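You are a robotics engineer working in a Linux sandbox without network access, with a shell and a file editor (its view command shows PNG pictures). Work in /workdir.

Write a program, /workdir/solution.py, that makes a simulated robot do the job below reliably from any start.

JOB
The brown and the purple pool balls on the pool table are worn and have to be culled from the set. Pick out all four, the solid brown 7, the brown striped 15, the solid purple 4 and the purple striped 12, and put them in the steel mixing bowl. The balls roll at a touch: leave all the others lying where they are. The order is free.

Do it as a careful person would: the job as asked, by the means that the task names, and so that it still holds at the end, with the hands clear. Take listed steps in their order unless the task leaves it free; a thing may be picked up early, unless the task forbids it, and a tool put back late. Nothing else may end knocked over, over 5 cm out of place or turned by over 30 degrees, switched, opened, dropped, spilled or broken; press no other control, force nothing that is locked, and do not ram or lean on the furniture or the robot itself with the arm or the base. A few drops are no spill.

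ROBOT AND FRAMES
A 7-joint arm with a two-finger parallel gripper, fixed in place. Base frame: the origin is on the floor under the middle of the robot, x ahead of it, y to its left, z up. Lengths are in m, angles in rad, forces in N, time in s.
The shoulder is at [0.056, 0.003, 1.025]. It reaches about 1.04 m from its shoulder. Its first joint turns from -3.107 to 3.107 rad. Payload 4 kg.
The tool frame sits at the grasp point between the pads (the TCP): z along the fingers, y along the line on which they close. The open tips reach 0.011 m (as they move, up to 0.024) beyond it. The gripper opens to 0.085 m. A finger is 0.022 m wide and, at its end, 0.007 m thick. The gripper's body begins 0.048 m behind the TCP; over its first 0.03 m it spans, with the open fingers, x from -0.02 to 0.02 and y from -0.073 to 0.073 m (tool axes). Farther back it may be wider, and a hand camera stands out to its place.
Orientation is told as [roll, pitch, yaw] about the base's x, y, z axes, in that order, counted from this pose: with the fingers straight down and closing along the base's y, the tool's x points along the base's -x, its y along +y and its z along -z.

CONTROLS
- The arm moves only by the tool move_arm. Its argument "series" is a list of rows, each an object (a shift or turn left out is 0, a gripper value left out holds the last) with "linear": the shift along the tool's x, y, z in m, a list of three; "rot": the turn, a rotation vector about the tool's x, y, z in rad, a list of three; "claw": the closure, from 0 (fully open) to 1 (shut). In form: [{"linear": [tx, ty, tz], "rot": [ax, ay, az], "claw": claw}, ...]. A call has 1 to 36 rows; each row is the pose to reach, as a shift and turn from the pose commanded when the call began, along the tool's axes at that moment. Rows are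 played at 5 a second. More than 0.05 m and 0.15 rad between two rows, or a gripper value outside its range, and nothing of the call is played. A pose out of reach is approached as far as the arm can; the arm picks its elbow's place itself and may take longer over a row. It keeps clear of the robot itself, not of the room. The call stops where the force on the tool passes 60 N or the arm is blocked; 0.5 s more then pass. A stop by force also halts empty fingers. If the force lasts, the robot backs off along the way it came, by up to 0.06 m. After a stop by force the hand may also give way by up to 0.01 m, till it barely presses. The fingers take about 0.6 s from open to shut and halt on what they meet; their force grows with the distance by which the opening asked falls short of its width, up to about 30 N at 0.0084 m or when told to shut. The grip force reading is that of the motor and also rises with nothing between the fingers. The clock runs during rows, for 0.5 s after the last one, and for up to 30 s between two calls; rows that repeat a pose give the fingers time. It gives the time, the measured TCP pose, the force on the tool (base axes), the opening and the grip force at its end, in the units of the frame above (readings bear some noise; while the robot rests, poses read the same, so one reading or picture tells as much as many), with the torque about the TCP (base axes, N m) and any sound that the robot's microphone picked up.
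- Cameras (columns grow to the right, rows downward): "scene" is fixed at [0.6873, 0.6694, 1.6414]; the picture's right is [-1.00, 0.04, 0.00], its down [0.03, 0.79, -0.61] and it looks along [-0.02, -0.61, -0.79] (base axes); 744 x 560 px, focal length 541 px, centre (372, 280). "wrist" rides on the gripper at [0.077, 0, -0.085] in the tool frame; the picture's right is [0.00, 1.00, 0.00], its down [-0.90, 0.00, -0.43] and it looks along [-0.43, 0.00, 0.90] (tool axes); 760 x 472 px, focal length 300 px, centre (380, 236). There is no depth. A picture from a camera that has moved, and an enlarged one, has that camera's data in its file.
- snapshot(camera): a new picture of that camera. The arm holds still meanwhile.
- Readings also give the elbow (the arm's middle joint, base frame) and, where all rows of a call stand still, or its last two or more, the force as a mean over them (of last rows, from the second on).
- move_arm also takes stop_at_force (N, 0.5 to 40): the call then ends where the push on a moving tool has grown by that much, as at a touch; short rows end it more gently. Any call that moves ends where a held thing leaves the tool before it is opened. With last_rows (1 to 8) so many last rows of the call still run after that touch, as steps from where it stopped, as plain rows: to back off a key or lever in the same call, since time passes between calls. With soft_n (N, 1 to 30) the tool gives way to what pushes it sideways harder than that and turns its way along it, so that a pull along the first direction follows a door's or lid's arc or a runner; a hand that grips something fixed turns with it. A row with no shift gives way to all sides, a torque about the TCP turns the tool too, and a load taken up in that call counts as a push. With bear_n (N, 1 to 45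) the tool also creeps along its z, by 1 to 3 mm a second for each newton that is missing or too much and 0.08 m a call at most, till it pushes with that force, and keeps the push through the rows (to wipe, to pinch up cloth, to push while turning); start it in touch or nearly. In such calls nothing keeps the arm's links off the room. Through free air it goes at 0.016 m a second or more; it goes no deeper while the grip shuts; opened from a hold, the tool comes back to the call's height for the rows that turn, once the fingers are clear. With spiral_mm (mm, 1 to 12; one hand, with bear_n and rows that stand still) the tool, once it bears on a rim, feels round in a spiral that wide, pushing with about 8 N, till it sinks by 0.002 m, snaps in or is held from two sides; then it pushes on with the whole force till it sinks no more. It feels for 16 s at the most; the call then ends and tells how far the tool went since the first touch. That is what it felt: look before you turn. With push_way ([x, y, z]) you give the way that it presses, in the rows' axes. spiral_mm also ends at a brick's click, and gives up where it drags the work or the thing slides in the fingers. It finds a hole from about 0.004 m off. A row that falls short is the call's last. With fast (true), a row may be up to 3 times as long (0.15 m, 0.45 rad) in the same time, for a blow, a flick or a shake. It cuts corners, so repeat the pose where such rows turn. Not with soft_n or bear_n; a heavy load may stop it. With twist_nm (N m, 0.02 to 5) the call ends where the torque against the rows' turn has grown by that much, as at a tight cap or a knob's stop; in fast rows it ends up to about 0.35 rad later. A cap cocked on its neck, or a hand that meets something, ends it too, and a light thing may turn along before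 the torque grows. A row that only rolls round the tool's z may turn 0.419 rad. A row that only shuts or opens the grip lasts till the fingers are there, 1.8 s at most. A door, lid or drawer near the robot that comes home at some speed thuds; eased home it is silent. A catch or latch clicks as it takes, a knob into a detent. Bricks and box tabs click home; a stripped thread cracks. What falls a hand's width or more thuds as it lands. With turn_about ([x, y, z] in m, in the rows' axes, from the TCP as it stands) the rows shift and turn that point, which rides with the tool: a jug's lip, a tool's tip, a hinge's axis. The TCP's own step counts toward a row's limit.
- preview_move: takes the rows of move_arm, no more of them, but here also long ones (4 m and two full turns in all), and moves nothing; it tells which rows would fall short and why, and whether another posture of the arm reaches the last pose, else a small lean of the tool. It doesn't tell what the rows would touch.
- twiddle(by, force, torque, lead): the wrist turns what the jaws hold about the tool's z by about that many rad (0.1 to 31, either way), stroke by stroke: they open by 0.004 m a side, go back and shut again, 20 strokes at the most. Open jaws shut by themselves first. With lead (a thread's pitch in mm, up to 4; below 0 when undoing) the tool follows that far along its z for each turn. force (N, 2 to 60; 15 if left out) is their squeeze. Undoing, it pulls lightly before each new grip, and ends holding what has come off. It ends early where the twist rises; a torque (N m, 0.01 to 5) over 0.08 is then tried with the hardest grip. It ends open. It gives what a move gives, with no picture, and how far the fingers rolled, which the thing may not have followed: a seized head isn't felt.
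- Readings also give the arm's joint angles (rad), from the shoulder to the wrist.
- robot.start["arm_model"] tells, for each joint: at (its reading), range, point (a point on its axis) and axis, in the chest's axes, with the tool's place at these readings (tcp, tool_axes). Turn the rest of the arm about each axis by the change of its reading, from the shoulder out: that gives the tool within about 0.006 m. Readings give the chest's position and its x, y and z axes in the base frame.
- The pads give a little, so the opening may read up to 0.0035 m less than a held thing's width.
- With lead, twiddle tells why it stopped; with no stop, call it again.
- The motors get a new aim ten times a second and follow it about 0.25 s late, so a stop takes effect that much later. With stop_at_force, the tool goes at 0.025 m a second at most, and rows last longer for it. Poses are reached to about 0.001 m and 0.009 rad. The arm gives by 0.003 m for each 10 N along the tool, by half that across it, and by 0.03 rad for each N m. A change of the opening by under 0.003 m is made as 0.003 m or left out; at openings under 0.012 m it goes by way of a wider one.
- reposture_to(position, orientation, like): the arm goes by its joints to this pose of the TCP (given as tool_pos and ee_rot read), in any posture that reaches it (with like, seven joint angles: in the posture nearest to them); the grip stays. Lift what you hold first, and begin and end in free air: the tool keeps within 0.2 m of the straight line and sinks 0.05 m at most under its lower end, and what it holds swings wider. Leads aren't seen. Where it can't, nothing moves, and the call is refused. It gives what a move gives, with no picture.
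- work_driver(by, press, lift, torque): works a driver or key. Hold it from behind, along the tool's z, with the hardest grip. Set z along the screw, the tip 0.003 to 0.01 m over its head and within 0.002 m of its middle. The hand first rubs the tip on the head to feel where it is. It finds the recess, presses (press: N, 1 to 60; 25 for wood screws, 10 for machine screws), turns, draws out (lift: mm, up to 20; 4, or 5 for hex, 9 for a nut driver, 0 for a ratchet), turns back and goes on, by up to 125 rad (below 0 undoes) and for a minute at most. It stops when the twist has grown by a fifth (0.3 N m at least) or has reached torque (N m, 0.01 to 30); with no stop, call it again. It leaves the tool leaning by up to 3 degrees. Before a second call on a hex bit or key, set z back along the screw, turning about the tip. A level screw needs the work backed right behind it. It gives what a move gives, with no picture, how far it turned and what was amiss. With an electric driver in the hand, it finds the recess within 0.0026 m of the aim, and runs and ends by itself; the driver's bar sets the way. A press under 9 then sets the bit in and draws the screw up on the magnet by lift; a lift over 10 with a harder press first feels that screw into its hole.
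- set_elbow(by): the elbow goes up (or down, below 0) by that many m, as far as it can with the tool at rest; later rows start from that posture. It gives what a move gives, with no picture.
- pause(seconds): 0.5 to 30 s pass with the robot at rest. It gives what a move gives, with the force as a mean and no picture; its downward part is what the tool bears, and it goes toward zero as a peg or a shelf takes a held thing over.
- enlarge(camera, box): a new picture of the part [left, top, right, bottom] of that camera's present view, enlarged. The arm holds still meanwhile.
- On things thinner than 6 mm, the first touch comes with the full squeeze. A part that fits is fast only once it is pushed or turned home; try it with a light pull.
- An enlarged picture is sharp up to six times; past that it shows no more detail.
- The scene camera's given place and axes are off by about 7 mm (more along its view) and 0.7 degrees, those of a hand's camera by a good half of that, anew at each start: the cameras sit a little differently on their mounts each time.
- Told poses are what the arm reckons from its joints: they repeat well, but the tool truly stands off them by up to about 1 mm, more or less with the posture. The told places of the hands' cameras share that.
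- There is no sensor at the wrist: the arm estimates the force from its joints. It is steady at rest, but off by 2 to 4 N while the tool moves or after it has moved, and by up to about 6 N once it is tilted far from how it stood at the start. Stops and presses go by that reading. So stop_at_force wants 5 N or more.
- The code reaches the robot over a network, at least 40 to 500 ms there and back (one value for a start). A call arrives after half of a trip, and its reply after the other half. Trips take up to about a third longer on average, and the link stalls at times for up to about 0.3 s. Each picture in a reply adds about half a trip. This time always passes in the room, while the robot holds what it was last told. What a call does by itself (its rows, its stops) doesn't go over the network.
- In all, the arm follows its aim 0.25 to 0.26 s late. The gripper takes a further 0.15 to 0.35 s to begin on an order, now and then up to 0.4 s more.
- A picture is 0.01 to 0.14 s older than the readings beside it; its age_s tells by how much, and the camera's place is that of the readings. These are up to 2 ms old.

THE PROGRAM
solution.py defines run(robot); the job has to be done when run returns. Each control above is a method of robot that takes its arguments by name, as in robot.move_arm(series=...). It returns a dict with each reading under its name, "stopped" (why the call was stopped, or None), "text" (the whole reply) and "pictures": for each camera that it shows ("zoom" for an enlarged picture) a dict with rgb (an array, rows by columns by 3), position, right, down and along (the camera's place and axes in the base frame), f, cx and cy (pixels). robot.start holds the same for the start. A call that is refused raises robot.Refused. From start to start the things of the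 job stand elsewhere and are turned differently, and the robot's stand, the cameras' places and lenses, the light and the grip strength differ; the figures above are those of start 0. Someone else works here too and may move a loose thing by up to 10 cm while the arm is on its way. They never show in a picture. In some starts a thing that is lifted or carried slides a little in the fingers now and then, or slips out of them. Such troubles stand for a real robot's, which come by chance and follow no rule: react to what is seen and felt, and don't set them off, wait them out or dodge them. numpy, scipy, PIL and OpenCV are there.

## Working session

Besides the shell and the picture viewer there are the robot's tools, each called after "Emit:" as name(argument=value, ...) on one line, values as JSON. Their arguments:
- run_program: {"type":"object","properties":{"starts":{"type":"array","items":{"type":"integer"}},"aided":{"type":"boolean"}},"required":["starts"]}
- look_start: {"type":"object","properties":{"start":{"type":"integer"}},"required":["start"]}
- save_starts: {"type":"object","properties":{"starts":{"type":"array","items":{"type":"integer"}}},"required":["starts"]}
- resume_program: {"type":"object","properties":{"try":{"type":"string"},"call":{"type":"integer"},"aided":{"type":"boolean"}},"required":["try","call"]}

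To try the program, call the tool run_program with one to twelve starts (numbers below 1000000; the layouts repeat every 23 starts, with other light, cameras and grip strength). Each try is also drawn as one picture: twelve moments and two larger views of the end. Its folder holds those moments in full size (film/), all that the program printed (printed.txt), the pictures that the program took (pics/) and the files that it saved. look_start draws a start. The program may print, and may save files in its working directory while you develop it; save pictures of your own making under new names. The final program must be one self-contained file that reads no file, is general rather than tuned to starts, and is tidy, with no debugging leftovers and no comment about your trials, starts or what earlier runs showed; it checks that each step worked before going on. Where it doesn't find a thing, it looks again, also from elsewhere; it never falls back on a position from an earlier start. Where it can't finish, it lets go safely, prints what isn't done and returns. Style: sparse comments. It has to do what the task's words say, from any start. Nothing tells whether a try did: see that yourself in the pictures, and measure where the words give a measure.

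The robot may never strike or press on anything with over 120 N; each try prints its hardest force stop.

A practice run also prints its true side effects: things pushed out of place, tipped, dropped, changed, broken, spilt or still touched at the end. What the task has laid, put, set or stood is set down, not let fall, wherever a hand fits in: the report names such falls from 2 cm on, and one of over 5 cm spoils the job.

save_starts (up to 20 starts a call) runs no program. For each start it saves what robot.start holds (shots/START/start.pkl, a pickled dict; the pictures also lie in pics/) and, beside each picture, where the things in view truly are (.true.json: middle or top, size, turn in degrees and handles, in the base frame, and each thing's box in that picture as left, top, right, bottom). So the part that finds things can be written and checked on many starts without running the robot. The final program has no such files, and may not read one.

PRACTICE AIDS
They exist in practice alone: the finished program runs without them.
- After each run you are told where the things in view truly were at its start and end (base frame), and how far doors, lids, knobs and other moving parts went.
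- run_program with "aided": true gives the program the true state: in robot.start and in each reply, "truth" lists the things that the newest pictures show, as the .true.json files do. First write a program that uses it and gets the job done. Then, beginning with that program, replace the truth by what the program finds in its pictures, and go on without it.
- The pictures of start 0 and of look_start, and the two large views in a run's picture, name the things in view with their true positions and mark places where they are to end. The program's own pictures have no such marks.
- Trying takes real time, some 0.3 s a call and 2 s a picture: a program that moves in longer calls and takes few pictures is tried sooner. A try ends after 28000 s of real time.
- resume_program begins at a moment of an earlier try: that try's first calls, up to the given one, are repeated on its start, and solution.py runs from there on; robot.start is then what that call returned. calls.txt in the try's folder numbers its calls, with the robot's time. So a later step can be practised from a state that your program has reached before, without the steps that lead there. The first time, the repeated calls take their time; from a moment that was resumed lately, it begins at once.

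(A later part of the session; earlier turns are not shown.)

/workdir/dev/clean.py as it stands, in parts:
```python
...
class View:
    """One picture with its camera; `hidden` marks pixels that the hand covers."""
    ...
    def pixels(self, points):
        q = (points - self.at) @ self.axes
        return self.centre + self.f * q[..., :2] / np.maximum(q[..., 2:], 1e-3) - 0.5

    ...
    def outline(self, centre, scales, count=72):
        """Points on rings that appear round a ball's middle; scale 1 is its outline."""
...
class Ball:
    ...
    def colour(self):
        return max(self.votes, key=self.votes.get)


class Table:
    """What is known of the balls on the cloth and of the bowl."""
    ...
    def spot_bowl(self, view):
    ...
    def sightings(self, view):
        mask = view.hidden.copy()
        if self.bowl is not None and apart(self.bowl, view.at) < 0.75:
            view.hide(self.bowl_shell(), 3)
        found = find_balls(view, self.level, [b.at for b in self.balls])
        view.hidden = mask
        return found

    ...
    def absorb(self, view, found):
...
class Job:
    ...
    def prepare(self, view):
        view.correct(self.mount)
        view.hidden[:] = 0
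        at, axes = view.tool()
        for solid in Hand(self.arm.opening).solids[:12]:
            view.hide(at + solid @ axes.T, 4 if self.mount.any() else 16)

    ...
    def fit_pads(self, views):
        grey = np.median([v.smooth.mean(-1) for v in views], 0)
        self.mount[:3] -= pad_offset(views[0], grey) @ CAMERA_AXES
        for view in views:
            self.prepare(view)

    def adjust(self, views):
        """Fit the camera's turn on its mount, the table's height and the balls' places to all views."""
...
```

```bash
cd /workdir && for s in 13 9 14; do echo == $s; cut -c1-260 runs/009_start$s/trace.txt | uniq -f3 | head -60; done
```

```text
== 13
[  1   7.5] reposture_to
[  8  23.7] get_bearings mount [-0.7 -0.8 -3.6 -1.   1.6  2.8] level 0.7983 balls 16 ['blu', 'bro', 'bro', 'bro', 'gre', 'gre', 'ora', 'ora', 'pla', 'pla', 'pur', 'pur', 'red', 'red', 'yel', 'yel'] bowl [337.9 720.  892.7] cpu 10.3
[  8  23.7] choose brown [590.  434.1] firm True room 12.2 seat [0.  0.  3.7] ang [40. 15. -0.] exit [ 0.  0. 50.] cpu 0.9
[ 10  36.2] look n 1/16 bias [ 1.1  0.2 -0.1] at [579.1 423.6 855. ] moved [] cpu 0.3
[ 12  40.4] look n 1/16 bias [ 1.3  0.6 -0.2] at [589.6 433.1 801.7] moved [] cpu 0.2
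[ 14  44.8] take held [-0.1 -0.   3.9] err [-0.2 -0.   0.1] w 0.0568 q [0.442, 1.005, -0.518, 1.203, 0.611, 0.806, -0.372] cpu 0.5
[ 17  50.9] ball_in_hand held [-0.8 -0.   4.2] w 0.0568 cpu 0.0
[ 17  50.9] look_into_bowl bowl [331.4 723.1] [] cpu 0.3
[ 17  50.9] plan_release spot [10.7 28.  32.6] ang [64. 19.  3.] cpu 0.4
[ 22  63.2] choose purple [822.2 402. ] firm True room 12.1 seat [-0.   0.   4.6] ang [26. 26.  0.] exit [ 0.  0. 50.] cpu 0.1
[ 24  69.4] look n 1/15 bias [ 1.6 -0.3 -0.2] at [798.9 389.2 852.7] moved [] cpu 0.2
[ 24  69.4] TROUBLE in take the purple ball is not where it was
[ 25  73.0] choose purple [822.2 402. ] firm True room 12.1 seat [-0.   0.   4.6] ang [26. 26.  0.] exit [ 0.  0. 50.] cpu 0.1
[ 27  74.9] look n 1/15 bias [ 1.1 -0.3 -0.4] at [798.9 390.7 852. ] moved [] cpu 0.3
[ 27  74.9] TROUBLE in take the purple ball is not where it was
[ 28  78.5] choose purple [822.2 402. ] firm True room 12.1 seat [-0.   0.   4.6] ang [26. 26.  0.] exit [ 0.  0. 50.] cpu 0.1
[ 30  80.5] look n 1/15 bias [ 1.3 -0.2 -0.8] at [798.6 389.9 851.8] moved [] cpu 0.3
[ 30  80.5] TROUBLE in take the purple ball is not where it was
[ 31  84.1] choose purple [822.2 402. ] firm True room 12.1 seat [-0.   0.   4.6] ang [26. 26.  0.] exit [ 0.  0. 50.] cpu 0.2
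[ 33  86.1] look n 1/15 bias [ 1.6 -0.4 -0.3] at [799.  390.6 851.9] moved [] cpu 0.3
[ 33  86.1] TROUBLE in take the purple ball is not where it was
[ 34  89.8] choose purple [822.2 402. ] firm True room 12.1 seat [-0.   0.   4.6] ang [26. 26.  0.] exit [ 0.  0. 50.] cpu 0.1
[ 36  91.8] look n 1/15 bias [ 1.4 -0.7 -0.9] at [798.  390.6 851.5] moved [] cpu 0.2
[ 36  91.8] TROUBLE in take the purple ball is not where it was
[ 37  95.4] choose purple [822.2 402. ] firm True room 12.1 seat [-0.   0.   4.6] ang [26. 26.  0.] exit [ 0.  0. 50.] cpu 0.1
[ 39  97.4] look n 1/15 bias [ 1.1 -0.1 -0.7] at [798.8 390.4 851.5] moved [] cpu 0.3
[ 39  97.4] TROUBLE in take the purple ball is not where it was
[ 40 101.0] choose purple [822.2 402. ] firm True room 12.1 seat [-0.   0.   4.6] ang [26. 26.  0.] exit [ 0.  0. 50.] cpu 0.1
[ 42 103.0] look n 1/15 bias [ 1.2 -0.5 -0.7] at [799.  390.1 852.8] moved [] cpu 0.3
[ 42 103.0] TROUBLE in take the purple ball is not where it was
[ 43 106.6] choose purple [822.2 402. ] firm True room 12.1 seat [-0.   0.   4.6] ang [26. 26.  0.] exit [ 0.  0. 50.] cpu 0.1
[ 45 108.6] look n 1/15 bias [ 1.4 -0.4 -0.6] at [798.3 390.2 851. ] moved [] cpu 0.3
[ 45 108.6] TROUBLE in take the purple ball is not where it was
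[ 46 112.1] choose purple [822.2 402. ] firm True room 12.1 seat [-0.   0.   4.6] ang [26. 26.  0.] exit [ 0.  0. 50.] cpu 0.1
[ 48 114.2] look n 1/15 bias [ 1.4 -0.5 -0.8] at [798.2 390.3 851.9] moved [] cpu 0.3
[ 48 114.2] TROUBLE in take the purple ball is not where it was
[ 49 117.8] choose purple [822.2 402. ] firm True room 12.1 seat [-0.   0.   4.6] ang [26. 26.  0.] exit [ 0.  0. 50.] cpu 0.1
[ 51 119.8] look n 1/15 bias [ 1.3 -0.2 -0.6] at [799.1 390.  851.8] moved [] cpu 0.2
[ 51 119.8] TROUBLE in take the purple ball is not where it was
[ 52 123.3] choose purple [822.2 402. ] firm True room 12.1 seat [-0.   0.   4.6] ang [26. 26.  0.] exit [ 0.  0. 50.] cpu 0.1
[ 54 125.4] look n 1/15 bias [ 1.  -0.2 -0.6] at [798.4 391.4 851.9] moved [] cpu 0.2
[ 54 125.4] TROUBLE in take the purple ball is not where it was
[ 55 128.9] choose purple [822.2 402. ] firm True room 12.1 seat [-0.   0.   4.6] ang [26. 26.  0.] exit [ 0.  0. 50.] cpu 0.1
[ 57 130.9] look n 1/15 bias [ 1.3 -0.5 -0.6] at [798.6 389.6 852.5] moved [] cpu 0.2
[ 57 130.9] TROUBLE in take the purple ball is not where it was
[ 58 134.4] choose purple [822.2 402. ] firm True room 12.1 seat [-0.   0.   4.6] ang [26. 26.  0.] exit [ 0.  0. 50.] cpu 0.1
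[ 60 136.4] look n 1/15 bias [ 1.2 -0.3 -0.6] at [798.9 390.6 851.5] moved [] cpu 0.2
[ 60 136.4] TROUBLE in take the purple ball is not where it was
[ 61 139.9] choose purple [822.2 402. ] firm True room 12.1 seat [-0.   0.   4.6] ang [26. 26.  0.] exit [ 0.  0. 50.] cpu 0.2
[ 63 141.9] look n 1/15 bias [ 1.3 -0.5 -0.8] at [798.6 389.7 851.5] moved [] cpu 0.2
[ 63 141.9] TROUBLE in take the purple ball is not where it was
[ 64 145.5] choose purple [822.2 402. ] firm True room 12.1 seat [-0.   0.   4.6] ang [26. 26.  0.] exit [ 0.  0. 50.] cpu 0.2
[ 66 147.5] look n 1/15 bias [ 1.4 -0.6 -0.4] at [798.9 390.7 851.9] moved [] cpu 0.2
[ 66 147.5] TROUBLE in take the purple ball is not where it was
== 9
[  1   8.7] reposture_to
[  8  25.3] get_bearings mount [-1.5 -3.3 -5.8  0.7 -0.8  4. ] level 0.7972 balls 15 ['blu', 'blu', 'bro', 'bro', 'gre', 'gre', 'ora', 'ora', 'pla', 'pur', 'pur', 'red', 'red', 'yel', 'yel'] bowl [728.2 391.7 891.6] cpu 10.3
[  8  25.3] choose brown [751.2  11.2] firm True room 12.2 seat [0.  0.  3.7] ang [ 1. 15. -0.] exit [ 0.  0. 50.] cpu 0.9
[ 10  38.0] look n 1/15 bias [-1.3 -1.7  0.3] at [733.6   8.6 854.4] moved [] cpu 0.3
[ 12  42.4] look n 1/15 bias [-1.1 -1.9 -1. ] at [750.5  10.9 799.4] moved [] cpu 0.2
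[ 14  46.9] take held [ 0.1 -0.   2.5] err [ 0.1 -0.  -1.2] w 0.0567 q [0.103, 0.956, 0.18, 1.19, -0.216, 0.738, 0.148] cpu 0.5
[ 17  53.3] ball_in_hand held [-0.1 -0.   2.5] w 0.0567 cpu 0.0
[ 17  53.3] look_into_bowl bowl [729.5 392.4] [] cpu 0.3
[ 17  53.3] plan_release spot [26.7 15.4 32.6] ang [30. 23. -1.] cpu 0.4
[ 22  67.0] choose purple [ 842.9 -226.5] firm True room 12.1 seat [-0.   0.   4.1] ang [-17.  19.   1.] exit [ 0.  0. 50.] cpu 0.1
[ 24  73.6] look n 2/14 bias [ 0.  -1.5  0.1] at [ 824.5 -221.5  854.6] moved [] cpu 0.2
[ 26  78.0] look n 1/14 bias [ 0.3 -1.8 -1. ] at [ 842.2 -227.   801.1] moved [] cpu 0.2
[ 28  82.3] take held [-0.8 -0.   4.2] err [-0.7 -0.   0.2] w 0.0567 q [-0.244, 1.283, 0.185, 0.443, -0.188, 1.096, 0.017] cpu 0.5
[ 31  90.2] ball_in_hand held [-0.9 -0.   4.2] w 0.0567 cpu 0.0
[ 31  90.2] look_into_bowl bowl [728.9 391.8] [('brown', [26.0, 15.0, 24.0], 0.6)] cpu 0.4
[ 31  90.2] plan_release spot [-23.6 -14.5  32.6] ang [30. 10. -1.] cpu 0.4
[ 36 102.8] choose brown [1007.8   -9.4] firm False room 9.0 seat [-5.   0.  13.8] ang [  8.  44. -28.] exit [-86.6  50.    4. ] cpu 1.5
[ 38 109.6] look n 11/13 bias [-0.4 -0.5 -1. ] at [963.  -13.9 850.4] moved [] cpu 0.4
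[ 40 114.2] look n 9/13 bias [-0.6 -0.4 -0.8] at [1001.1   -7.8  810.3] moved [] cpu 0.6
[ 42 118.7] take held [-5.3 -0.  14.1] err [-0.3 -0.   0.4] w 0.0571 q [-0.066, 1.447, -0.12, 0.269, -0.07, 0.67, 0.761] cpu 1.1
[ 44 122.0] ball_in_hand held [-5.7 -0.  14.7] w 0.0571 cpu 0.0
[ 48 128.2] look n 10/13 bias [-0.7 -0.3 -1.9] at [876.   36.5 848.5] moved [] cpu 0.4
[ 48 128.2] choose brown [921.4  40.5] firm True room 12.3 seat [-0.   0.   4.8] ang [ 2. 26. -0.] exit [ 0.  0. 50.] cpu 0.9
[ 50 133.2] look n 5/13 bias [-0.8 -0.8 -1.1] at [895.3  39.9 852. ] moved [] cpu 0.3
[ 52 137.6] look n 3/13 bias [-0.7 -0.4 -0.8] at [919.6  40.3 801.5] moved [] cpu 0.2
[ 54 142.0] take held [-0.2  0.   5. ] err [-0.1  0.   0.2] w 0.0567 q [0.08, 1.368, 0.257, 0.293, -0.265, 1.035, 0.044] cpu 0.5
[ 57 148.8] ball_in_hand held [-6.  -0.   8.5] w 0.0567 cpu 0.0
[ 57 148.8] look_into_bowl bowl [729.7 392. ] [('purple', [-23.0, -15.0, 30.0], 0.79), ('brown', [26.0, 15.0, 25.0], 0.65)] cpu 0.4
[ 57 148.8] plan_release spot [ 28.4 -41.1  41.1] ang [ 53.  14. -66.] cpu 0.4
[ 59 157.5] move_arm STOP stopped in row 7: the force on the tool changed by as much as was asked; the commanded pose now lies on the row's line, as far along as the tool got [] [0.7545, 0.3567, 0.8257] 0.0567
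[ 59 157.5] move stopped in row 7: the force on the tool changed by as much as was asked; the commanded pose now lies on the row's line, as far along as the tool got [-0.3  1.6  5.3] cpu 0.0
[ 63 164.1] choose purple [1038.3   43.9] firm False room 5.6 seat [-8.4  0.  17.1] ang [-2. 72. 33.] exit [-100.    0.    4.] cpu 2.0
[ 65 176.5] set_elbow
[ 66 176.5] look n 12/12 bias [-0.9 -0.6 -1.3] at [971.6  41.2 826.2] moved [] cpu 0.4
[ 68 180.9] look n 11/12 bias [-0.5 -0.2 -1. ] at [1024.3   40.   809.1] moved [] cpu 0.4
[ 70 185.9] take held [-8.5  0.  17. ] err [-0.1  0.  -0.1] w 0.0571 q [0.038, 1.426, -0.11, 0.764, -0.361, -0.333, -0.155] cpu 0.8
[ 72 189.2] ball_in_hand held [-9.2 -0.  18. ] w 0.0571 cpu 0.0
[ 76 195.5] look n 12/12 bias [-1.2 -0.7 -1.6] at [871.7  40.8 825.9] moved [] cpu 0.5
[ 76 195.5] choose purple [938.4  43.7] firm True room 12.2 seat [-0.   0.   4.8] ang [ 4. 29.  0.] exit [ 0.  0. 50.] cpu 0.9
[ 78 202.2] look n 5/12 bias [-0.9 -0.2 -1.4] at [909.4  42.6 848.8] moved [] cpu 0.3
[ 80 207.3] look n 4/12 bias [-0.8 -0.3 -1.2] at [936.8  43.2 802. ] moved [] cpu 0.3
[ 82 212.1] take held [-1.2 -0.   5.3] err [-1.2 -0.   0.5] w 0.0567 q [0.049, 1.398, 0.056, 0.246, -0.075, 0.991, 0.042] cpu 0.6
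[ 85 219.1] ball_in_hand held [-6.8  0.   9.8] w 0.0567 cpu 0.0
[ 85 219.1] look_into_bowl bowl [726.4 395.6] [('brown', [16.0, -19.0, 30.0], 0.99), ('brown', [10.0, 39.0, 32.0], 0.71), ('purple', [-38.0, 8.0, 31.0], 0.68)] cpu 0.4
[ 85 219.1] plan_release spot [58.1 14.3 52.8] ang [18. 29.  5.] cpu 0.4
[ 92 236.3] look_into_bowl bowl [729.8 392.1] [('brown', [0.0, -38.0, 32.0], 0.88), ('purple', [-43.0, 2.0, 31.0], 0.86), ('purple', [41.0, 4.0, 32.0], 0.81), ('brown', [-3.0, 42.0, 32.0], 0.75)] cpu 0.4
== 14
[  1   9.0] reposture_to
[  8  23.9] get_bearings mount [-2.7  1.4  1.3  3.7 -0.4  3.3] level 0.7982 balls 15 ['blu', 'blu', 'bro', 'bro', 'bro', 'gre', 'gre', 'ora', 'ora', 'pur', 'pur', 'red', 'red', 'yel', 'yel'] bowl [673.5 278.7 892.6] cpu 10.2
[  8  23.9] choose brown [722.4  17.4] firm True room 12.3 seat [0.  0.  3.7] ang [-0. 14.  1.] exit [ 0.  0. 50.] cpu 1.9
[ 10  37.1] look n 2/15 bias [ 2.3 -0.1 -0.7] at [710.3  18.4 854.5] moved [] cpu 0.3
[ 12  40.9] look n 1/15 bias [ 2.8 -0.3 -1.2] at [721.8  17.7 801.2] moved [] cpu 0.2
[ 14  44.2] take held [-0.2  0.   3.3] err [-0.2  0.  -0.4] w 0.0569 q [0.129, 0.897, 0.195, 1.312, -0.227, 0.698, 0.108] cpu 0.5
[ 17  49.6] ball_in_hand held [-0.7  0.   3.7] w 0.0569 cpu 0.0
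[ 17  49.6] look_into_bowl bowl [671.3 285.5] [] cpu 0.3
[ 17  49.6] plan_release spot [31.5 12.9 32.6] ang [22. 24.  1.] cpu 0.4
[ 22  60.7] choose purple [827.7 -95.6] firm True room 12.4 seat [0.  0.  3.7] ang [-4. 14. -0.] exit [ 0.  0. 50.] cpu 0.8
[ 24  66.2] look n 1/14 bias [ 2.5 -0.6 -0. ] at [814.6 -95.8 855.9] moved [] cpu 0.3
[ 26  70.0] look n 1/14 bias [ 2.7 -0.5 -0.8] at [826.8 -95.7 801.2] moved [] cpu 0.2
[ 28  73.6] take held [ 0.  -0.   3.4] err [ 0.  -0.  -0.4] w 0.0569 q [-0.082, 1.194, 0.185, 0.627, -0.208, 1.093, 0.131] cpu 0.5
[ 31  80.0] ball_in_hand held [-0.1 -0.   3.6] w 0.0569 cpu 0.0
[ 31  80.0] look_into_bowl bowl [672.  285.1] [('brown', [31.0, 12.0, 35.0], 0.78)] cpu 0.3
[ 31  80.0] plan_release spot [-25.9  -0.7  32.6] ang [15.  3. 12.] cpu 0.4
[ 36  91.5] choose brown [1010.5   -7.6] firm False room 8.9 seat [-5.1  0.  13.8] ang [  8.  45. -28.] exit [-86.6  50.    4. ] cpu 2.6
[ 38  99.1] look n 11/13 bias [ 2.1  0.4 -0.8] at [965.1 -12.6 849.5] moved [] cpu 0.5
[ 40 103.1] look n 9/13 bias [ 2.1  0.2 -1. ] at [1003.9   -6.4  811.6] moved [] cpu 0.5
[ 42 106.5] take held [-5.3 -0.  14.2] err [-0.2 -0.   0.3] w 0.0572 q [-0.066, 1.431, -0.108, 0.309, -0.096, 0.637, 0.773] cpu 1.0
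[ 44 109.6] ball_in_hand held [-5.8 -0.  14.9] w 0.0572 cpu 0.0
[ 48 114.7] look n 10/13 bias [ 2.   0.9 -1.4] at [878.7  38.6 849.8] moved [] cpu 0.5
[ 48 114.7] choose brown [924.4  42.9] firm True room 12.0 seat [-0.   0.   4.6] ang [ 4. 28.  0.] exit [ 0.  0. 50.] cpu 1.4
[ 50 119.8] look n 3/13 bias [ 1.6  0.  -0.9] at [896.6  40.7 851.3] moved [] cpu 0.3
[ 52 123.7] look n 3/13 bias [ 1.9  0.2 -0.9] at [921.9  42.7 802.2] moved [] cpu 0.2
[ 54 127.2] take held [ 0.2 -0.   5.1] err [ 0.2 -0.   0.5] w 0.0569 q [0.093, 1.314, 0.253, 0.435, -0.293, 0.923, 0.091] cpu 0.6
[ 57 133.4] ball_in_hand held [-0.1  0.   5.4] w 0.0569 cpu 0.0
[ 57 133.4] look_into_bowl bowl [671.9 284.9] [('purple', [-25.0, -0.0, 31.0], 0.71), ('brown', [31.0, 13.0, 26.0], 0.64)] cpu 0.3
[ 57 133.4] plan_release spot [ 15.5 -41.8  39.2] ang [ 54.   0. -57.] cpu 0.4
[ 62 145.8] choose purple [1041.2   45.6] firm False room 5.5 seat [-8.5  0.  17.3] ang [ 20.  57. -39.] exit [-99.9  -5.2   4. ] cpu 2.7
[ 64 153.1] look n 10/12 bias [ 2.2 -0.1 -0.7] at [986.3  30.4 843.7] moved [] cpu 0.4
[ 66 157.0] look n 9/12 bias [ 2.   0.1 -1.3] at [1028.4   46.6  811.9] moved [] cpu 0.3
[ 68 158.8] look n 9/12 bias [ 2.2 -0.  -1.3] at [1029.2   47.3  813.6] moved [] cpu 0.4
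[ 70 162.8] take held [-9.1 -0.  17.4] err [-0.6 -0.   0.1] w 0.0572 q [-0.106, 1.513, -0.375, 0.304, -0.286, 0.475, 1.494] cpu 1.1
[ 72 165.8] ball_in_hand held [-10.    0.   18.3] w 0.0572 cpu 0.0
[ 76 170.9] look n 11/12 bias [ 0.7  1.1 -0.7] at [884.8  27.8 845.5] moved [] cpu 0.4
[ 76 170.9] choose purple [942.1  39.1] firm True room 12.1 seat [-0.   0.   4.7] ang [ 1. 31. -0.] exit [ 0.  0. 50.] cpu 1.2
[ 78 176.5] look n 5/12 bias [ 1.1  0.6 -0.9] at [911.4  37.9 848.6] moved [] cpu 0.3
[ 80 180.3] look n 4/12 bias [ 1.5  0.5 -0.8] at [939.1  39.1 802. ] moved [] cpu 0.2
[ 82 183.8] take held [ 0.9 -0.   5.4] err [ 0.9 -0.   0.7] w 0.0569 q [0.169, 1.347, 0.661, 0.454, -0.733, 0.888, 0.155] cpu 0.6
[ 85 190.4] ball_in_hand held [0.7 0.  5.6] w 0.0569 cpu 0.0
[ 85 190.4] look_into_bowl bowl [669.6 288.8] [('purple', [-33.0, 18.0, 33.0], 0.94), ('brown', [5.0, -25.0, 31.0], 0.9), ('brown', [21.0, 34.0, 32.0], 0.65)] cpu 0.4
[ 85 190.4] plan_release spot [57.3 -7.5 50.5] ang [-1. 27. 16.] cpu 0.4
[ 92 204.5] look_into_bowl bowl [672.4 285.7] [('brown', [-7.0, -40.0, 31.0], 0.79), ('purple', [-42.0, 6.0, 32.0], 0.79), ('purple', [44.0, 3.0, 30.0], 0.76), ('brown', [1.0, 42.0, 34.0], 0.69)] cpu 0.4
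```

```bash
cd /workdir && for s in 15 8 17; do echo == $s; cut -c1-260 runs/009_start$s/trace.txt | grep -v "look n" ; done
```

```text
== 15
[  1   8.3] reposture_to
[  8  21.9] get_bearings mount [-3.8  0.4 -0.1  0.2 -4.9 -3.9] level 0.7984 balls 15 ['blu', 'bro', 'bro', 'gre', 'gre', 'ora', 'ora', 'pla', 'pla', 'pur', 'pur', 'red', 'red', 'yel', 'yel'] bowl [ 692.3 -268.6  892.8] cpu 9.8
[  8  21.9] choose brown [ 397.4 -586.3] firm True room 12.2 seat [0.  0.  3.7] ang [-60.  15.  -0.] exit [ 0.  0. 50.] cpu 0.6
[ 14  39.9] take held [-0.5 -0.   4.3] err [-0.5 -0.   0.6] w 0.0569 q [-0.726, 0.99, 0.672, 1.288, -0.791, 0.831, 0.531] cpu 0.5
[ 17  45.9] ball_in_hand held [-1.   0.   4.7] w 0.0569 cpu 0.0
[ 17  45.9] look_into_bowl bowl [ 692.7 -256.2] [] cpu 0.3
[ 17  45.9] plan_release spot [ 31.7 -13.7  32.6] ang [-23.  20.   4.] cpu 0.3
[ 22  56.2] choose purple [ 378.6 -749.3] firm True room 12.0 seat [-0.   0.   3.9] ang [-65.  17.  -1.] exit [ 0.  0. 50.] cpu 0.2
[ 28  69.4] take held [-1.2  0.   3.7] err [-1.1  0.  -0.2] w 0.0569 q [-1.073, 1.337, 0.675, 0.365, -0.705, 1.213, 0.188] cpu 0.5
[ 31  76.3] ball_in_hand held [-12.    0.   11.8] w 0.0569 cpu 0.0
[ 31  76.3] look_into_bowl bowl [ 691.1 -260.5] [('brown', [35.0, -11.0, 26.0], 0.75)] cpu 0.3
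[ 31  76.3] plan_release spot [-22.3 -25.8  32.6] ang [-15.  18.  -9.] cpu 0.4
[ 36  86.6] choose brown [ 566.3 -789.7] firm False room 8.8 seat [-5.2  0.  13.9] ang [-37.  45. -28.] exit [-25.9  96.6   4. ] cpu 1.0
[ 42  99.8] take held [-5.6  0.  14.1] err [-0.4  0.   0.2] w 0.0572 q [-1.066, 1.438, 0.33, 0.3, -0.866, 0.768, 1.274] cpu 1.0
[ 44 102.8] ball_in_hand held [-6.  -0.  15.2] w 0.0572 cpu 0.0
[ 48 107.3] choose brown [ 540.  -693.6] firm True room 12.0 seat [-0.   0.   4.4] ang [-57.  26.   0.] exit [ 0.  0. 50.] cpu 0.6
[ 54 118.8] take held [-0.3 -0.   4.9] err [-0.2 -0.   0.4] w 0.0569 q [-0.773, 1.323, 0.892, 0.562, -0.974, 1.014, 0.246] cpu 0.5
[ 57 125.2] ball_in_hand held [-0.6  0.   5.3] w 0.0569 cpu 0.0
[ 57 125.2] look_into_bowl bowl [ 691.1 -260.9] [('purple', [-21.0, -29.0, 24.0], 0.72), ('brown', [34.0, -10.0, 27.0], 0.56)] cpu 0.3
[ 57 125.2] plan_release spot [-10.4  28.2  32.6] ang [-35.  10.  25.] cpu 0.4
[ 62 135.6] choose purple [ 625.8 -774.2] firm False room 5.3 seat [-8.7  0.  17.4] ang [-42.  60.  38.] exit [-70.7  70.7   4. ] cpu 1.0
[ 68 148.3] take held [-8.4  0.  17.3] err [ 0.3  0.  -0.1] w 0.0572 q [-0.857, 1.393, 0.613, 0.726, -1.906, 0.508, 0.824] cpu 0.7
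[ 70 151.3] ball_in_hand held [-9.7 -0.  19. ] w 0.0572 cpu 0.0
[ 74 155.8] choose purple [ 557.  -703.5] firm True room 12.0 seat [-0.   0.   4.5] ang [-57.  27.   0.] exit [ 0.  0. 50.] cpu 0.5
[ 80 167.0] take held [-0.2  0.   5.2] err [-0.2  0.   0.6] w 0.0569 q [-0.768, 1.389, 1.098, 0.457, -1.162, 1.065, 0.202] cpu 0.5
[ 83 173.3] ball_in_hand held [-1.   0.   5.7] w 0.0569 cpu 0.0
[ 83 173.3] look_into_bowl bowl [ 690.5 -260.9] [('brown', [-7.0, 30.0, 31.0], 0.83), ('purple', [-21.0, -30.0, 26.0], 0.71), ('brown', [35.0, -11.0, 27.0], 0.47)] cpu 0.4
[ 83 173.3] plan_release spot [-57.4   8.   51.3] ang [-17.   4.  -8.] cpu 0.4
[ 90 184.8] look_into_bowl bowl [ 691.  -261.2] [('purple', [-38.0, 11.0, 30.0], 0.83), ('purple', [-10.0, -39.0, 32.0], 0.79), ('brown', [12.0, 41.0, 32.0], 0.61), ('brown', [40.0, -10.0, 29.0], 0.53)] cpu 0.4
== 8
[  1   8.4] reposture_to
[  8  24.9] get_bearings mount [ 0.6 -1.6  5.6  3.9  0.2 -0.7] level 0.7991 balls 16 ['blu', 'blu', 'bro', 'bro', 'bro', 'gre', 'gre', 'ora', 'ora', 'pla', 'pur', 'pur', 'red', 'red', 'yel', 'yel'] bowl [562.4 143.6 893. ] cpu 10.4
[  8  24.9] choose brown [ 625.1 -109.7] firm True room 12.1 seat [-0.   0.   3.7] ang [-12.  15.   1.] exit [ 0.  0. 50.] cpu 1.8
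[ 14  47.6] take held [ 0.3 -0.   3.2] err [ 0.3 -0.  -0.6] w 0.0568 q [-0.033, 0.745, 0.264, 1.688, -0.4, 0.485, 0.323] cpu 0.5
[ 17  53.7] ball_in_hand held [-0.1  0.   3.4] w 0.0568 cpu 0.0
[ 17  53.7] look_into_bowl bowl [568.9 148.1] [] cpu 0.3
[ 17  53.7] plan_release spot [32.5  5.4 32.6] ang [10. 24. -0.] cpu 0.4
[ 22  66.7] choose purple [ 810.  -262.5] firm True room 12.0 seat [0.  0.  3.7] ang [-18.  17.   0.] exit [ 0.  0. 50.] cpu 0.4
[ 28  81.5] take held [-0.6  0.   4.3] err [-0.6  0.   0.6] w 0.0568 q [-0.279, 1.229, 0.284, 0.564, -0.321, 1.073, 0.129] cpu 0.5
[ 31  88.8] ball_in_hand held [-1.   0.   4.3] w 0.0568 cpu 0.0
[ 31  88.8] look_into_bowl bowl [569.6 148.8] [('brown', [34.0, 6.0, 23.0], 0.67)] cpu 0.3
[ 31  88.8] plan_release spot [-22.6  16.3  32.6] ang [ 2. 15. 24.] cpu 0.4
[ 36 101.8] choose brown [ 909.9 -106.2] firm True room 10.0 seat [0.3 0.  9.6] ang [ 10.  26. -22.] exit [ 0.  0. 50.] cpu 1.5
[ 42 117.6] take held [-0.1 -0.  10. ] err [-0.4 -0.   0.3] w 0.0568 q [-0.195, 1.354, -0.051, 0.311, -0.133, 1.056, 0.794] cpu 0.7
[ 45 124.9] ball_in_hand held [-0.6  0.  10.6] w 0.0568 cpu 0.0
[ 45 124.9] look_into_bowl bowl [569.4 148.7] [('purple', [-22.0, 20.0, 32.0], 0.83), ('brown', [35.0, 6.0, 26.0], 0.51)] cpu 0.3
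[ 45 124.9] plan_release spot [ -4.9 -36.6  32.6] ang [ 37.  12. -26.] cpu 0.4
[ 50 137.8] choose purple [940.7 -53.1] firm False room 7.1 seat [-6.9  0.  15.6] ang [-33.  46.  38.] exit [-100.    0.    4.] cpu 3.1
[ 56 156.3] take held [-7.2  0.  15.4] err [-0.2  0.  -0.2] w 0.0573 q [0.358, 1.347, 0.915, 0.768, -0.494, 0.576, -1.262] cpu 0.8
[ 58 159.6] ball_in_hand held [-7.9 -0.  16.4] w 0.0573 cpu 0.0
[ 62 165.7] choose purple [841.1 -52. ] firm True room 12.1 seat [-0.   0.   3.7] ang [-2. 16. -1.] exit [ 0.  0. 50.] cpu 1.4
[ 68 181.6] take held [-0.7  0.   4.1] err [-0.7  0.   0.3] w 0.0568 q [-0.042, 1.201, 0.134, 0.613, -0.164, 1.059, 0.115] cpu 0.5
[ 71 188.7] ball_in_hand held [-0.5  0.   4.1] w 0.0568 cpu 0.0
[ 71 188.7] look_into_bowl bowl [569.4 148.7] [('purple', [-22.0, 20.0, 32.0], 0.86), ('brown', [-2.0, -38.0, 31.0], 0.85), ('brown', [34.0, 6.0, 29.0], 0.46)] cpu 0.4
[ 71 188.7] plan_release spot [-53.8 -23.1  53.8] ang [18.  4. -5.] cpu 0.4
[ 78 202.8] look_into_bowl bowl [569.4 149. ] [('purple', [-37.0, -11.0, 31.0], 0.85), ('purple', [-7.0, 39.0, 32.0], 0.81), ('brown', [12.0, -41.0, 31.0], 0.67), ('brown', [43.0, 8.0, 30.0], 0.57)] cpu 0.6
== 17
[  1  10.3] reposture_to
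[  8  26.2] get_bearings mount [-5.2 -0.9  0.2  2.4  2.9  1.6] level 0.7960 balls 16 ['blu', 'bro', 'bro', 'bro', 'bro', 'gre', 'gre', 'ora', 'ora', 'pla', 'pur', 'pur', 'red', 'red', 'yel', 'yel'] bowl [706.4 280.  890.4] cpu 9.8
[  8  26.2] choose purple [ 777.6 -151.9] firm True room 12.0 seat [0.  0.  3.7] ang [-13.  18.   0.] exit [ 0.  0. 50.] cpu 0.7
[ 14  45.8] take held [-0.7  0.   3.5] err [-0.7  0.  -0.2] w 0.0568 q [-0.099, 1.037, 0.258, 1.023, -0.297, 0.805, 0.147] cpu 0.6
[ 17  52.5] ball_in_hand held [-0.9  0.   3.5] w 0.0568 cpu 0.0
[ 17  52.5] look_into_bowl bowl [700.1 285.4] [] cpu 0.3
[ 17  52.5] plan_release spot [30.8 11.9 32.6] ang [21. 23. -2.] cpu 0.4
[ 22  64.9] choose brown [834.7 -22. ] firm True room 12.1 seat [0.  0.  3.7] ang [ 0. 16. -0.] exit [ 0.  0. 50.] cpu 1.3
[ 28  79.0] take held [-0.1 -0.   3.9] err [-0.1 -0.   0.2] w 0.0568 q [0.01, 1.173, 0.169, 0.686, -0.204, 1.016, 0.133] cpu 0.5
[ 31  85.4] ball_in_hand held [0.5 0.  3.6] w 0.0568 cpu 0.0
[ 31  85.4] look_into_bowl bowl [702.6 281.9] [('purple', [28.0, 16.0, 37.0], 0.74)] cpu 0.3
```

```bash
cd /workdir && ls runs/009_start13/pics | head -40; python3 - <<'E'
import pickle, numpy as np
L=pickle.load(open('runs/009_start15/log.pkl','rb'))
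for i,(n,k,r) in enumerate(L[:45]):
    print(i+1,n,k.get('camera',''),r.get('time'),r.get('tool_pos'),r.get('ee_rot'),r.get('gripper_width'),r.get('grasp_force'),r.get('contact_force'), len(r.get('truth',[])))
print(L[30][2]['truth'])
E
```

```text
000_scene.json
000_scene.png
000_wrist.json
000_wrist.png
003_wrist.json
003_wrist.png
006_wrist.json
006_wrist.png
009_wrist.json
009_wrist.png
011_wrist.json
011_wrist.png
014_wrist.json
014_wrist.png
016_wrist.json
016_wrist.png
023_wrist.json
023_wrist.png
033_wrist.json
033_wrist.png
037_wrist.json
037_wrist.png
041_wrist.json
041_wrist.png
045_wrist.json
045_wrist.png
049_wrist.json
049_wrist.png
053_wrist.json
053_wrist.png
057_wrist.json
057_wrist.png
061_wrist.json
061_wrist.png
064_wrist.json
064_wrist.png
068_wrist.json
068_wrist.png
072_wrist.json
072_wrist.png
1 reposture_to  8.3 [0.4329, -0.5123, 1.1881] [0.0, 0.595, 2.194] 0.0853 0.0 [-1.0, -0.2, -0.2] 5
2 snapshot wrist None None None None None None 5
3 move_arm  13.1 [0.4994, -0.6782, 1.0247] [-0.524, 0.189, 0.951] 0.0853 0.0 [1.2, -1.4, 0.5] 16
4 snapshot wrist None None None None None None 16
5 move_arm  18.5 [0.5669, -0.6285, 1.024] [0.525, 0.194, -2.829] 0.0853 0.1 [-0.8, 0.0, 0.5] 16
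6 snapshot wrist None None None None None None 16
7 move_arm  21.9 [0.5252, -0.6427, 0.9489] [-0.003, 0.857, 2.199] 0.0853 0.1 [-0.4, -0.3, 2.0] 16
8 snapshot wrist None None None None None None 16
9 move_arm  33.0 [0.3907, -0.5743, 0.8552] [-0.002, 0.277, 2.107] 0.0713 0.1 [0.1, 0.1, 1.1] 16
10 snapshot wrist None None None None None None 16
11 move_arm  36.5 [0.3963, -0.5855, 0.8023] [-0.002, 0.277, 2.107] 0.0713 0.0 [0.2, -0.5, 2.4] 16
12 snapshot wrist None None None None None None 16
13 move_arm  38.4 [0.3964, -0.5856, 0.8027] [-0.002, 0.277, 2.107] 0.0569 18.5 [0.0, -0.6, 2.5] 16
14 move_arm  39.9 [0.3964, -0.5856, 0.8027] [-0.002, 0.277, 2.107] 0.0569 32.9 [0.1, -0.6, 2.5] 16
15 move_arm  41.5 [0.3963, -0.5854, 0.8525] [-0.002, 0.277, 2.107] 0.0569 33.2 [0.6, 1.1, -0.8] 16
16 move_arm  45.9 [0.6056, -0.2304, 0.9784] [0.002, 0.335, 2.747] 0.0569 33.1 [0.5, -0.5, -0.5] 6
17 snapshot wrist None None None None None None 7
18 move_arm  49.3 [0.7248, -0.271, 0.8542] [-0.017, 0.354, 2.674] 0.0569 33.1 [-0.5, -0.1, 0.5] 7
19 move_arm  51.8 [0.7251, -0.2707, 0.8111] [-0.019, 0.356, 2.674] 0.0569 33.3 [-0.3, -0.1, 2.9] 7
20 move_arm  53.5 [0.725, -0.2708, 0.81] [-0.019, 0.356, 2.674] 0.0648 0.1 [0.0, -0.4, 2.8] 7
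21 move_arm  54.9 [0.725, -0.2703, 0.8507] [-0.019, 0.356, 2.674] 0.0648 0.1 [0.3, 0.3, -0.3] 7
22 move_arm  56.2 [0.7242, -0.2705, 0.9502] [-0.019, 0.356, 2.674] 0.0648 0.0 [-0.9, -1.8, 2.1] 7
23 move_arm  62.2 [0.3749, -0.736, 0.857] [0.007, 0.307, 2.023] 0.0716 0.1 [-0.8, 0.2, 1.1] 16
24 snapshot wrist None None None None None None 16
25 move_arm  65.8 [0.3783, -0.7497, 0.8021] [0.005, 0.307, 2.023] 0.0716 0.0 [0.2, -0.4, 2.1] 16
26 snapshot wrist None None None None None None 16
27 move_arm  67.6 [0.3781, -0.7498, 0.8022] [0.007, 0.307, 2.021] 0.0569 18.2 [0.3, -0.3, 1.8] 16
28 move_arm  69.4 [0.3781, -0.7498, 0.8023] [0.007, 0.307, 2.021] 0.0569 32.5 [0.1, -0.6, 1.7] 16
29 move_arm  70.9 [0.3765, -0.7453, 0.8517] [0.007, 0.307, 2.021] 0.0569 32.4 [-0.8, 0.5, -0.6] 16
30 move_arm  76.3 [0.6046, -0.2203, 0.9785] [0.004, 0.333, 2.766] 0.0569 33.4 [-1.6, -1.1, -0.3] 6
31 snapshot wrist None None None None None None 7
32 move_arm  79.6 [0.6771, -0.2878, 0.8637] [0.054, 0.314, 3.047] 0.0569 33.5 [0.5, 0.2, -0.8] 7
33 move_arm  82.1 [0.6775, -0.2881, 0.8198] [0.054, 0.314, 3.047] 0.0569 33.8 [-0.5, -1.3, 0.8] 7
34 move_arm  83.9 [0.6775, -0.288, 0.8199] [0.054, 0.314, 3.047] 0.0648 0.1 [-0.3, -1.6, 2.1] 7
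35 move_arm  85.2 [0.6772, -0.2877, 0.8602] [0.054, 0.314, 3.047] 0.0648 0.0 [-0.3, -0.9, 1.8] 7
36 move_arm  86.6 [0.6771, -0.2871, 0.9501] [0.054, 0.314, 3.047] 0.0648 0.0 [-2.5, -1.3, 0.9] 7
37 move_arm  92.8 [0.5351, -0.7621, 0.8534] [0.449, 0.681, -3.133] 0.0648 0.0 [-2.1, 0.8, 0.9] 16
38 snapshot wrist None None None None None None 16
39 move_arm  96.4 [0.5611, -0.7841, 0.8114] [0.449, 0.681, -3.134] 0.0648 0.1 [-0.1, 0.6, 0.7] 16
40 snapshot wrist None None None None None None 16
41 move_arm  98.5 [0.5618, -0.7841, 0.8119] [0.449, 0.681, -3.133] 0.0572 19.6 [-0.4, 0.1, 0.7] 16
42 move_arm  99.8 [0.5618, -0.7841, 0.812] [0.449, 0.681, -3.133] 0.0572 33.0 [-0.4, 0.0, 1.1] 16
43 move_arm  102.8 [0.5355, -0.6879, 0.8148] [0.447, 0.679, -3.133] 0.0572 33.1 [0.3, -1.2, -0.9] 16
44 snapshot wrist None None None None None None 16
45 move_arm  104.0 [0.5356, -0.6879, 0.8127] [0.449, 0.679, -3.133] 0.0572 32.7 [-0.2, -0.1, 0.0] 16
[{'name': 'pool ball', 'centre': [0.725, -0.271, 0.803], 'size': [0.057, 0.057, 0.057], 'yaw': 173.0, 'tilt': 5, 'foot_top_z': [0.771, 0.834]}, {'name': 'mixing bowl', 'top': [0.692, -0.261, 0.774], 'size': [0.089, 0.089], 'yaw': -49.0}, {'name': 'pool ball', 'centre': [0.598, -0.218, 0.964], 'size': [0.057, 0.057, 0.057], 'yaw': 71.0, 'tilt': 2, 'foot_top_z': [0.935, 0.994]}, {'name': 'pool ball', 'centre': [0.565, -0.79, 0.799], 'size': [0.057, 0.057, 0.057], 'yaw': 22.0, 'tilt': 0, 'foot_top_z': [0.77, 0.827]}, {'name': 'pool ball', 'centre': [0.625, -0.774, 0.799], 'size': [0.057, 0.057, 0.057], 'yaw': -95.0, 'tilt': 0, 'foot_top_z': [0.77, 0.827]}, {'name': 'steel mixing bowl', 'centre': [0.692, -0.261, 0.832], 'size': [0.26, 0.256, 0.125], 'yaw': -49.0, 'tilt': 0, 'foot_top_z': [0.77, 0.895]}, {'name': 'table brush', 'centre': [0.955, -0.106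, 0.791], 'size': [0.22, 0.052, 0.042], 'yaw': -135.0, 'tilt': 0, 'foot_top_z': [0.77, 0.812]}]
```

View /workdir/runs/009_start13/pics/033_wrist.png

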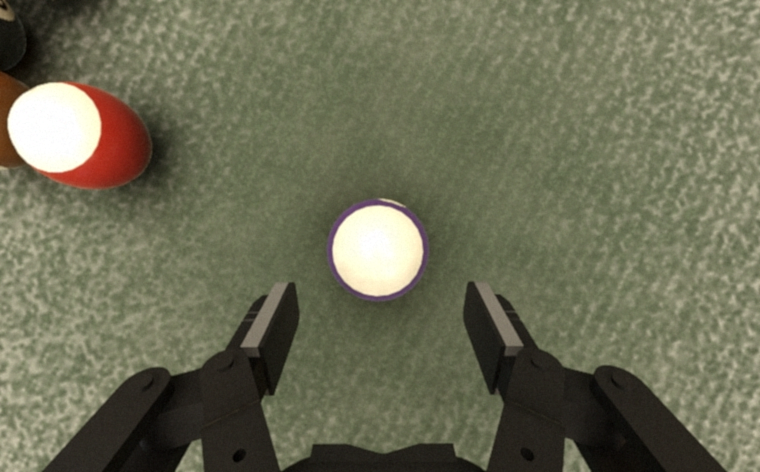

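```bash
cd /workdir && ls runs/009_start15/pics; cat runs/009_start15/calls.txt | head -40; cat runs/009_start13/pics/033_wrist.json
```

```text
000_scene.json
000_scene.png
000_wrist.json
000_wrist.png
003_wrist.json
003_wrist.png
005_wrist.json
005_wrist.png
008_wrist.json
008_wrist.png
010_wrist.json
010_wrist.png
013_wrist.json
013_wrist.png
015_wrist.json
015_wrist.png
022_wrist.json
022_wrist.png
031_wrist.json
031_wrist.png
033_wrist.json
033_wrist.png
040_wrist.json
040_wrist.png
049_wrist.json
049_wrist.png
051_wrist.json
051_wrist.png
056_wrist.json
056_wrist.png
061_wrist.json
061_wrist.png
064_wrist.json
064_wrist.png
066_wrist.json
066_wrist.png
073_wrist.json
073_wrist.png
082_wrist.json
082_wrist.png
084_wrist.json
084_wrist.png
089_wrist.json
089_wrist.png
093_wrist.json
093_wrist.png
096_wrist.json
096_wrist.png
098_wrist.json
098_wrist.png
104_wrist.json
104_wrist.png
112_wrist.json
112_wrist.png
1 8.3 s reposture_to
2 8.3 s snapshot
3 13.1 s move_arm
4 13.1 s snapshot
5 18.5 s move_arm
6 18.6 s snapshot
7 21.9 s move_arm
8 22.0 s snapshot
9 33.0 s move_arm
10 33.1 s snapshot
11 36.5 s move_arm
12 36.5 s snapshot
13 38.4 s move_arm
14 39.9 s move_arm
15 41.5 s move_arm
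16 45.9 s move_arm
17 45.9 s snapshot
18 49.3 s move_arm
19 51.8 s move_arm
20 53.5 s move_arm
21 54.9 s move_arm
22 56.2 s move_arm
23 62.2 s move_arm
24 62.3 s snapshot
25 65.8 s move_arm
26 65.8 s snapshot
27 67.6 s move_arm
28 69.4 s move_arm
29 70.9 s move_arm
30 76.3 s move_arm
31 76.4 s snapshot
32 79.6 s move_arm
33 82.1 s move_arm
34 83.9 s move_arm
35 85.2 s move_arm
36 86.6 s move_arm
37 92.8 s move_arm
38 92.8 s snapshot
39 96.4 s move_arm
40 96.5 s snapshot
{"position": [0.8271, 0.403, 0.9622], "right": [0.4384, -0.8989, -0.001], "down": [-0.8988, -0.4382, -0.0094], "along": [0.008, 0.005, -1.0], "f": 299.5, "cx": 380.0, "cy": 236.0, "age_s": 0.044}
```

```bash
cd /workdir && df -h . | tail -1; nproc; cat > dev/util.py <<'E'
import sys, json, glob, pickle, os
sys.path.insert(0,'/workdir/dev')
import numpy as np, cv2
from PIL import Image
import clean as S
np.set_printoptions(precision=3, suppress=True, linewidth=200)
def load(p):
    d=json.load(open(p.replace('.png','.json'))); d['rgb']=np.array(Image.open(p).convert('RGB')); return d
class FakeArm: opening=0.0853
def bearings(pics):
    j=S.Job.__new__(S.Job); j.arm=FakeArm(); j.table=S.Table(); j.mount=np.zeros(6); j.held=None; j.in_bowl=[]
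    views=[S.View(p) for p in pics]
    for v in views: j.prepare(v)
    j.fit_pads(views[:1]); j.table.spot_bowl(views[0]); j.table.absorb(views[0], j.table.sightings(views[0]))
    for v in views: j.prepare(v)
    for _ in range(2): j.fit_pads(views); j.adjust(views)
    j.fit_pads(views); j.table.spot_bowl(views[0])
    return j,views
def draw(v,found,scale=1):
    im=v.rgb.astype(np.uint8).copy(); im[v.hidden>0]//=2
    if scale!=1: im=cv2.resize(im,None,fx=scale,fy=scale,interpolation=cv2.INTER_CUBIC)
    for s in found:
        p=(v.pixels(v.outline(s.at,[1.0])[:,0])+.5)*scale-.5
        cv2.polylines(im,[np.round(p).astype(np.int32)],True,(0,255,255),1)
        cv2.putText(im,f"{s.colour[:3]} {s.quality:.2f}",tuple(int(x) for x in p.mean(0)-[25,0]),0,0.4,(255,0,255),1)
    return im
E
cat > dev/t1.py <<'E'
from util import *
for st in (14,17):
    ps=sorted(glob.glob(f'/workdir/runs/009_start{st}/pics/*_wrist.png'))[1:5]
    j,views=bearings([load(p) for p in ps])
    print(st)
    for b in j.table.balls: print(b.at[:2],b.seen,{k:round(float(v),3) for k,v in b.votes.items()})
    ims=[draw(v,j.table.sightings(v)) for v in views]
    Image.fromarray(np.vstack([np.hstack(ims[:2]),np.hstack(ims[2:])])).save(f'/workdir/dev/o{st}.png')
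E
cd dev && python3 t1.py
```

```text
/dev/vda        252G  2.0G   80G   3% /
2
14
[1.102 0.152] 4 {'yellow': 3.488}
[ 1.011 -0.008] 4 {'brown': 3.505}
[1.041 0.045] 4 {'purple': 3.745}
[ 1.102 -0.061] 4 {'orange': 0.69}
[ 0.98  -0.061] 4 {'red': 0.408}
[1.071 0.099] 4 {'blue': 1.728}
[ 0.828 -0.095] 3 {'purple': 0.09}
[1.102 0.045] 4 {'orange': 2.923}
[1.132 0.099] 4 {'red': 2.303}
[ 1.133 -0.008] 4 {'yellow': 0.512}
[ 1.164 -0.06 ] 4 {'green': 0.239}
[ 1.072 -0.007] 4 {'plain': 0.01, 'brown': 0.019}
[ 1.194 -0.007] 4 {'plain': 0.01, 'blue': 0.021}
[1.163 0.045] 4 {'green': 1.146}
[0.722 0.017] 1 {'brown': 0.115}
17
[ 0.835 -0.022] 4 {'brown': 3.976}
[ 0.938 -0.006] 4 {'purple': 3.844}
[1.  0.1] 4 {'yellow': 2.944}
[ 0.999 -0.006] 4 {'orange': 2.779}
[0.969 0.047] 4 {'blue': 1.828}
[ 0.999 -0.112] 4 {'orange': 0.546}
[ 0.876 -0.112] 4 {'red': 0.359}
[1.03  0.047] 4 {'red': 2.56}
[ 0.778 -0.152] 3 {'purple': 0.225}
[ 1.03  -0.059] 4 {'yellow': 0.509}
[ 1.06  -0.112] 4 {'green': 0.27}
[ 1.06  -0.007] 4 {'green': 1.381}
[ 1.091 -0.06 ] 4 {'plain': 0.01, 'blue': 0.025}
[ 0.7   -0.051] 2 {'brown': 0.103}
[ 0.969 -0.059] 4 {'brown': 0.029, 'plain': 0.02}
[0.7   0.612] 1 {'brown': 0.169}
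```

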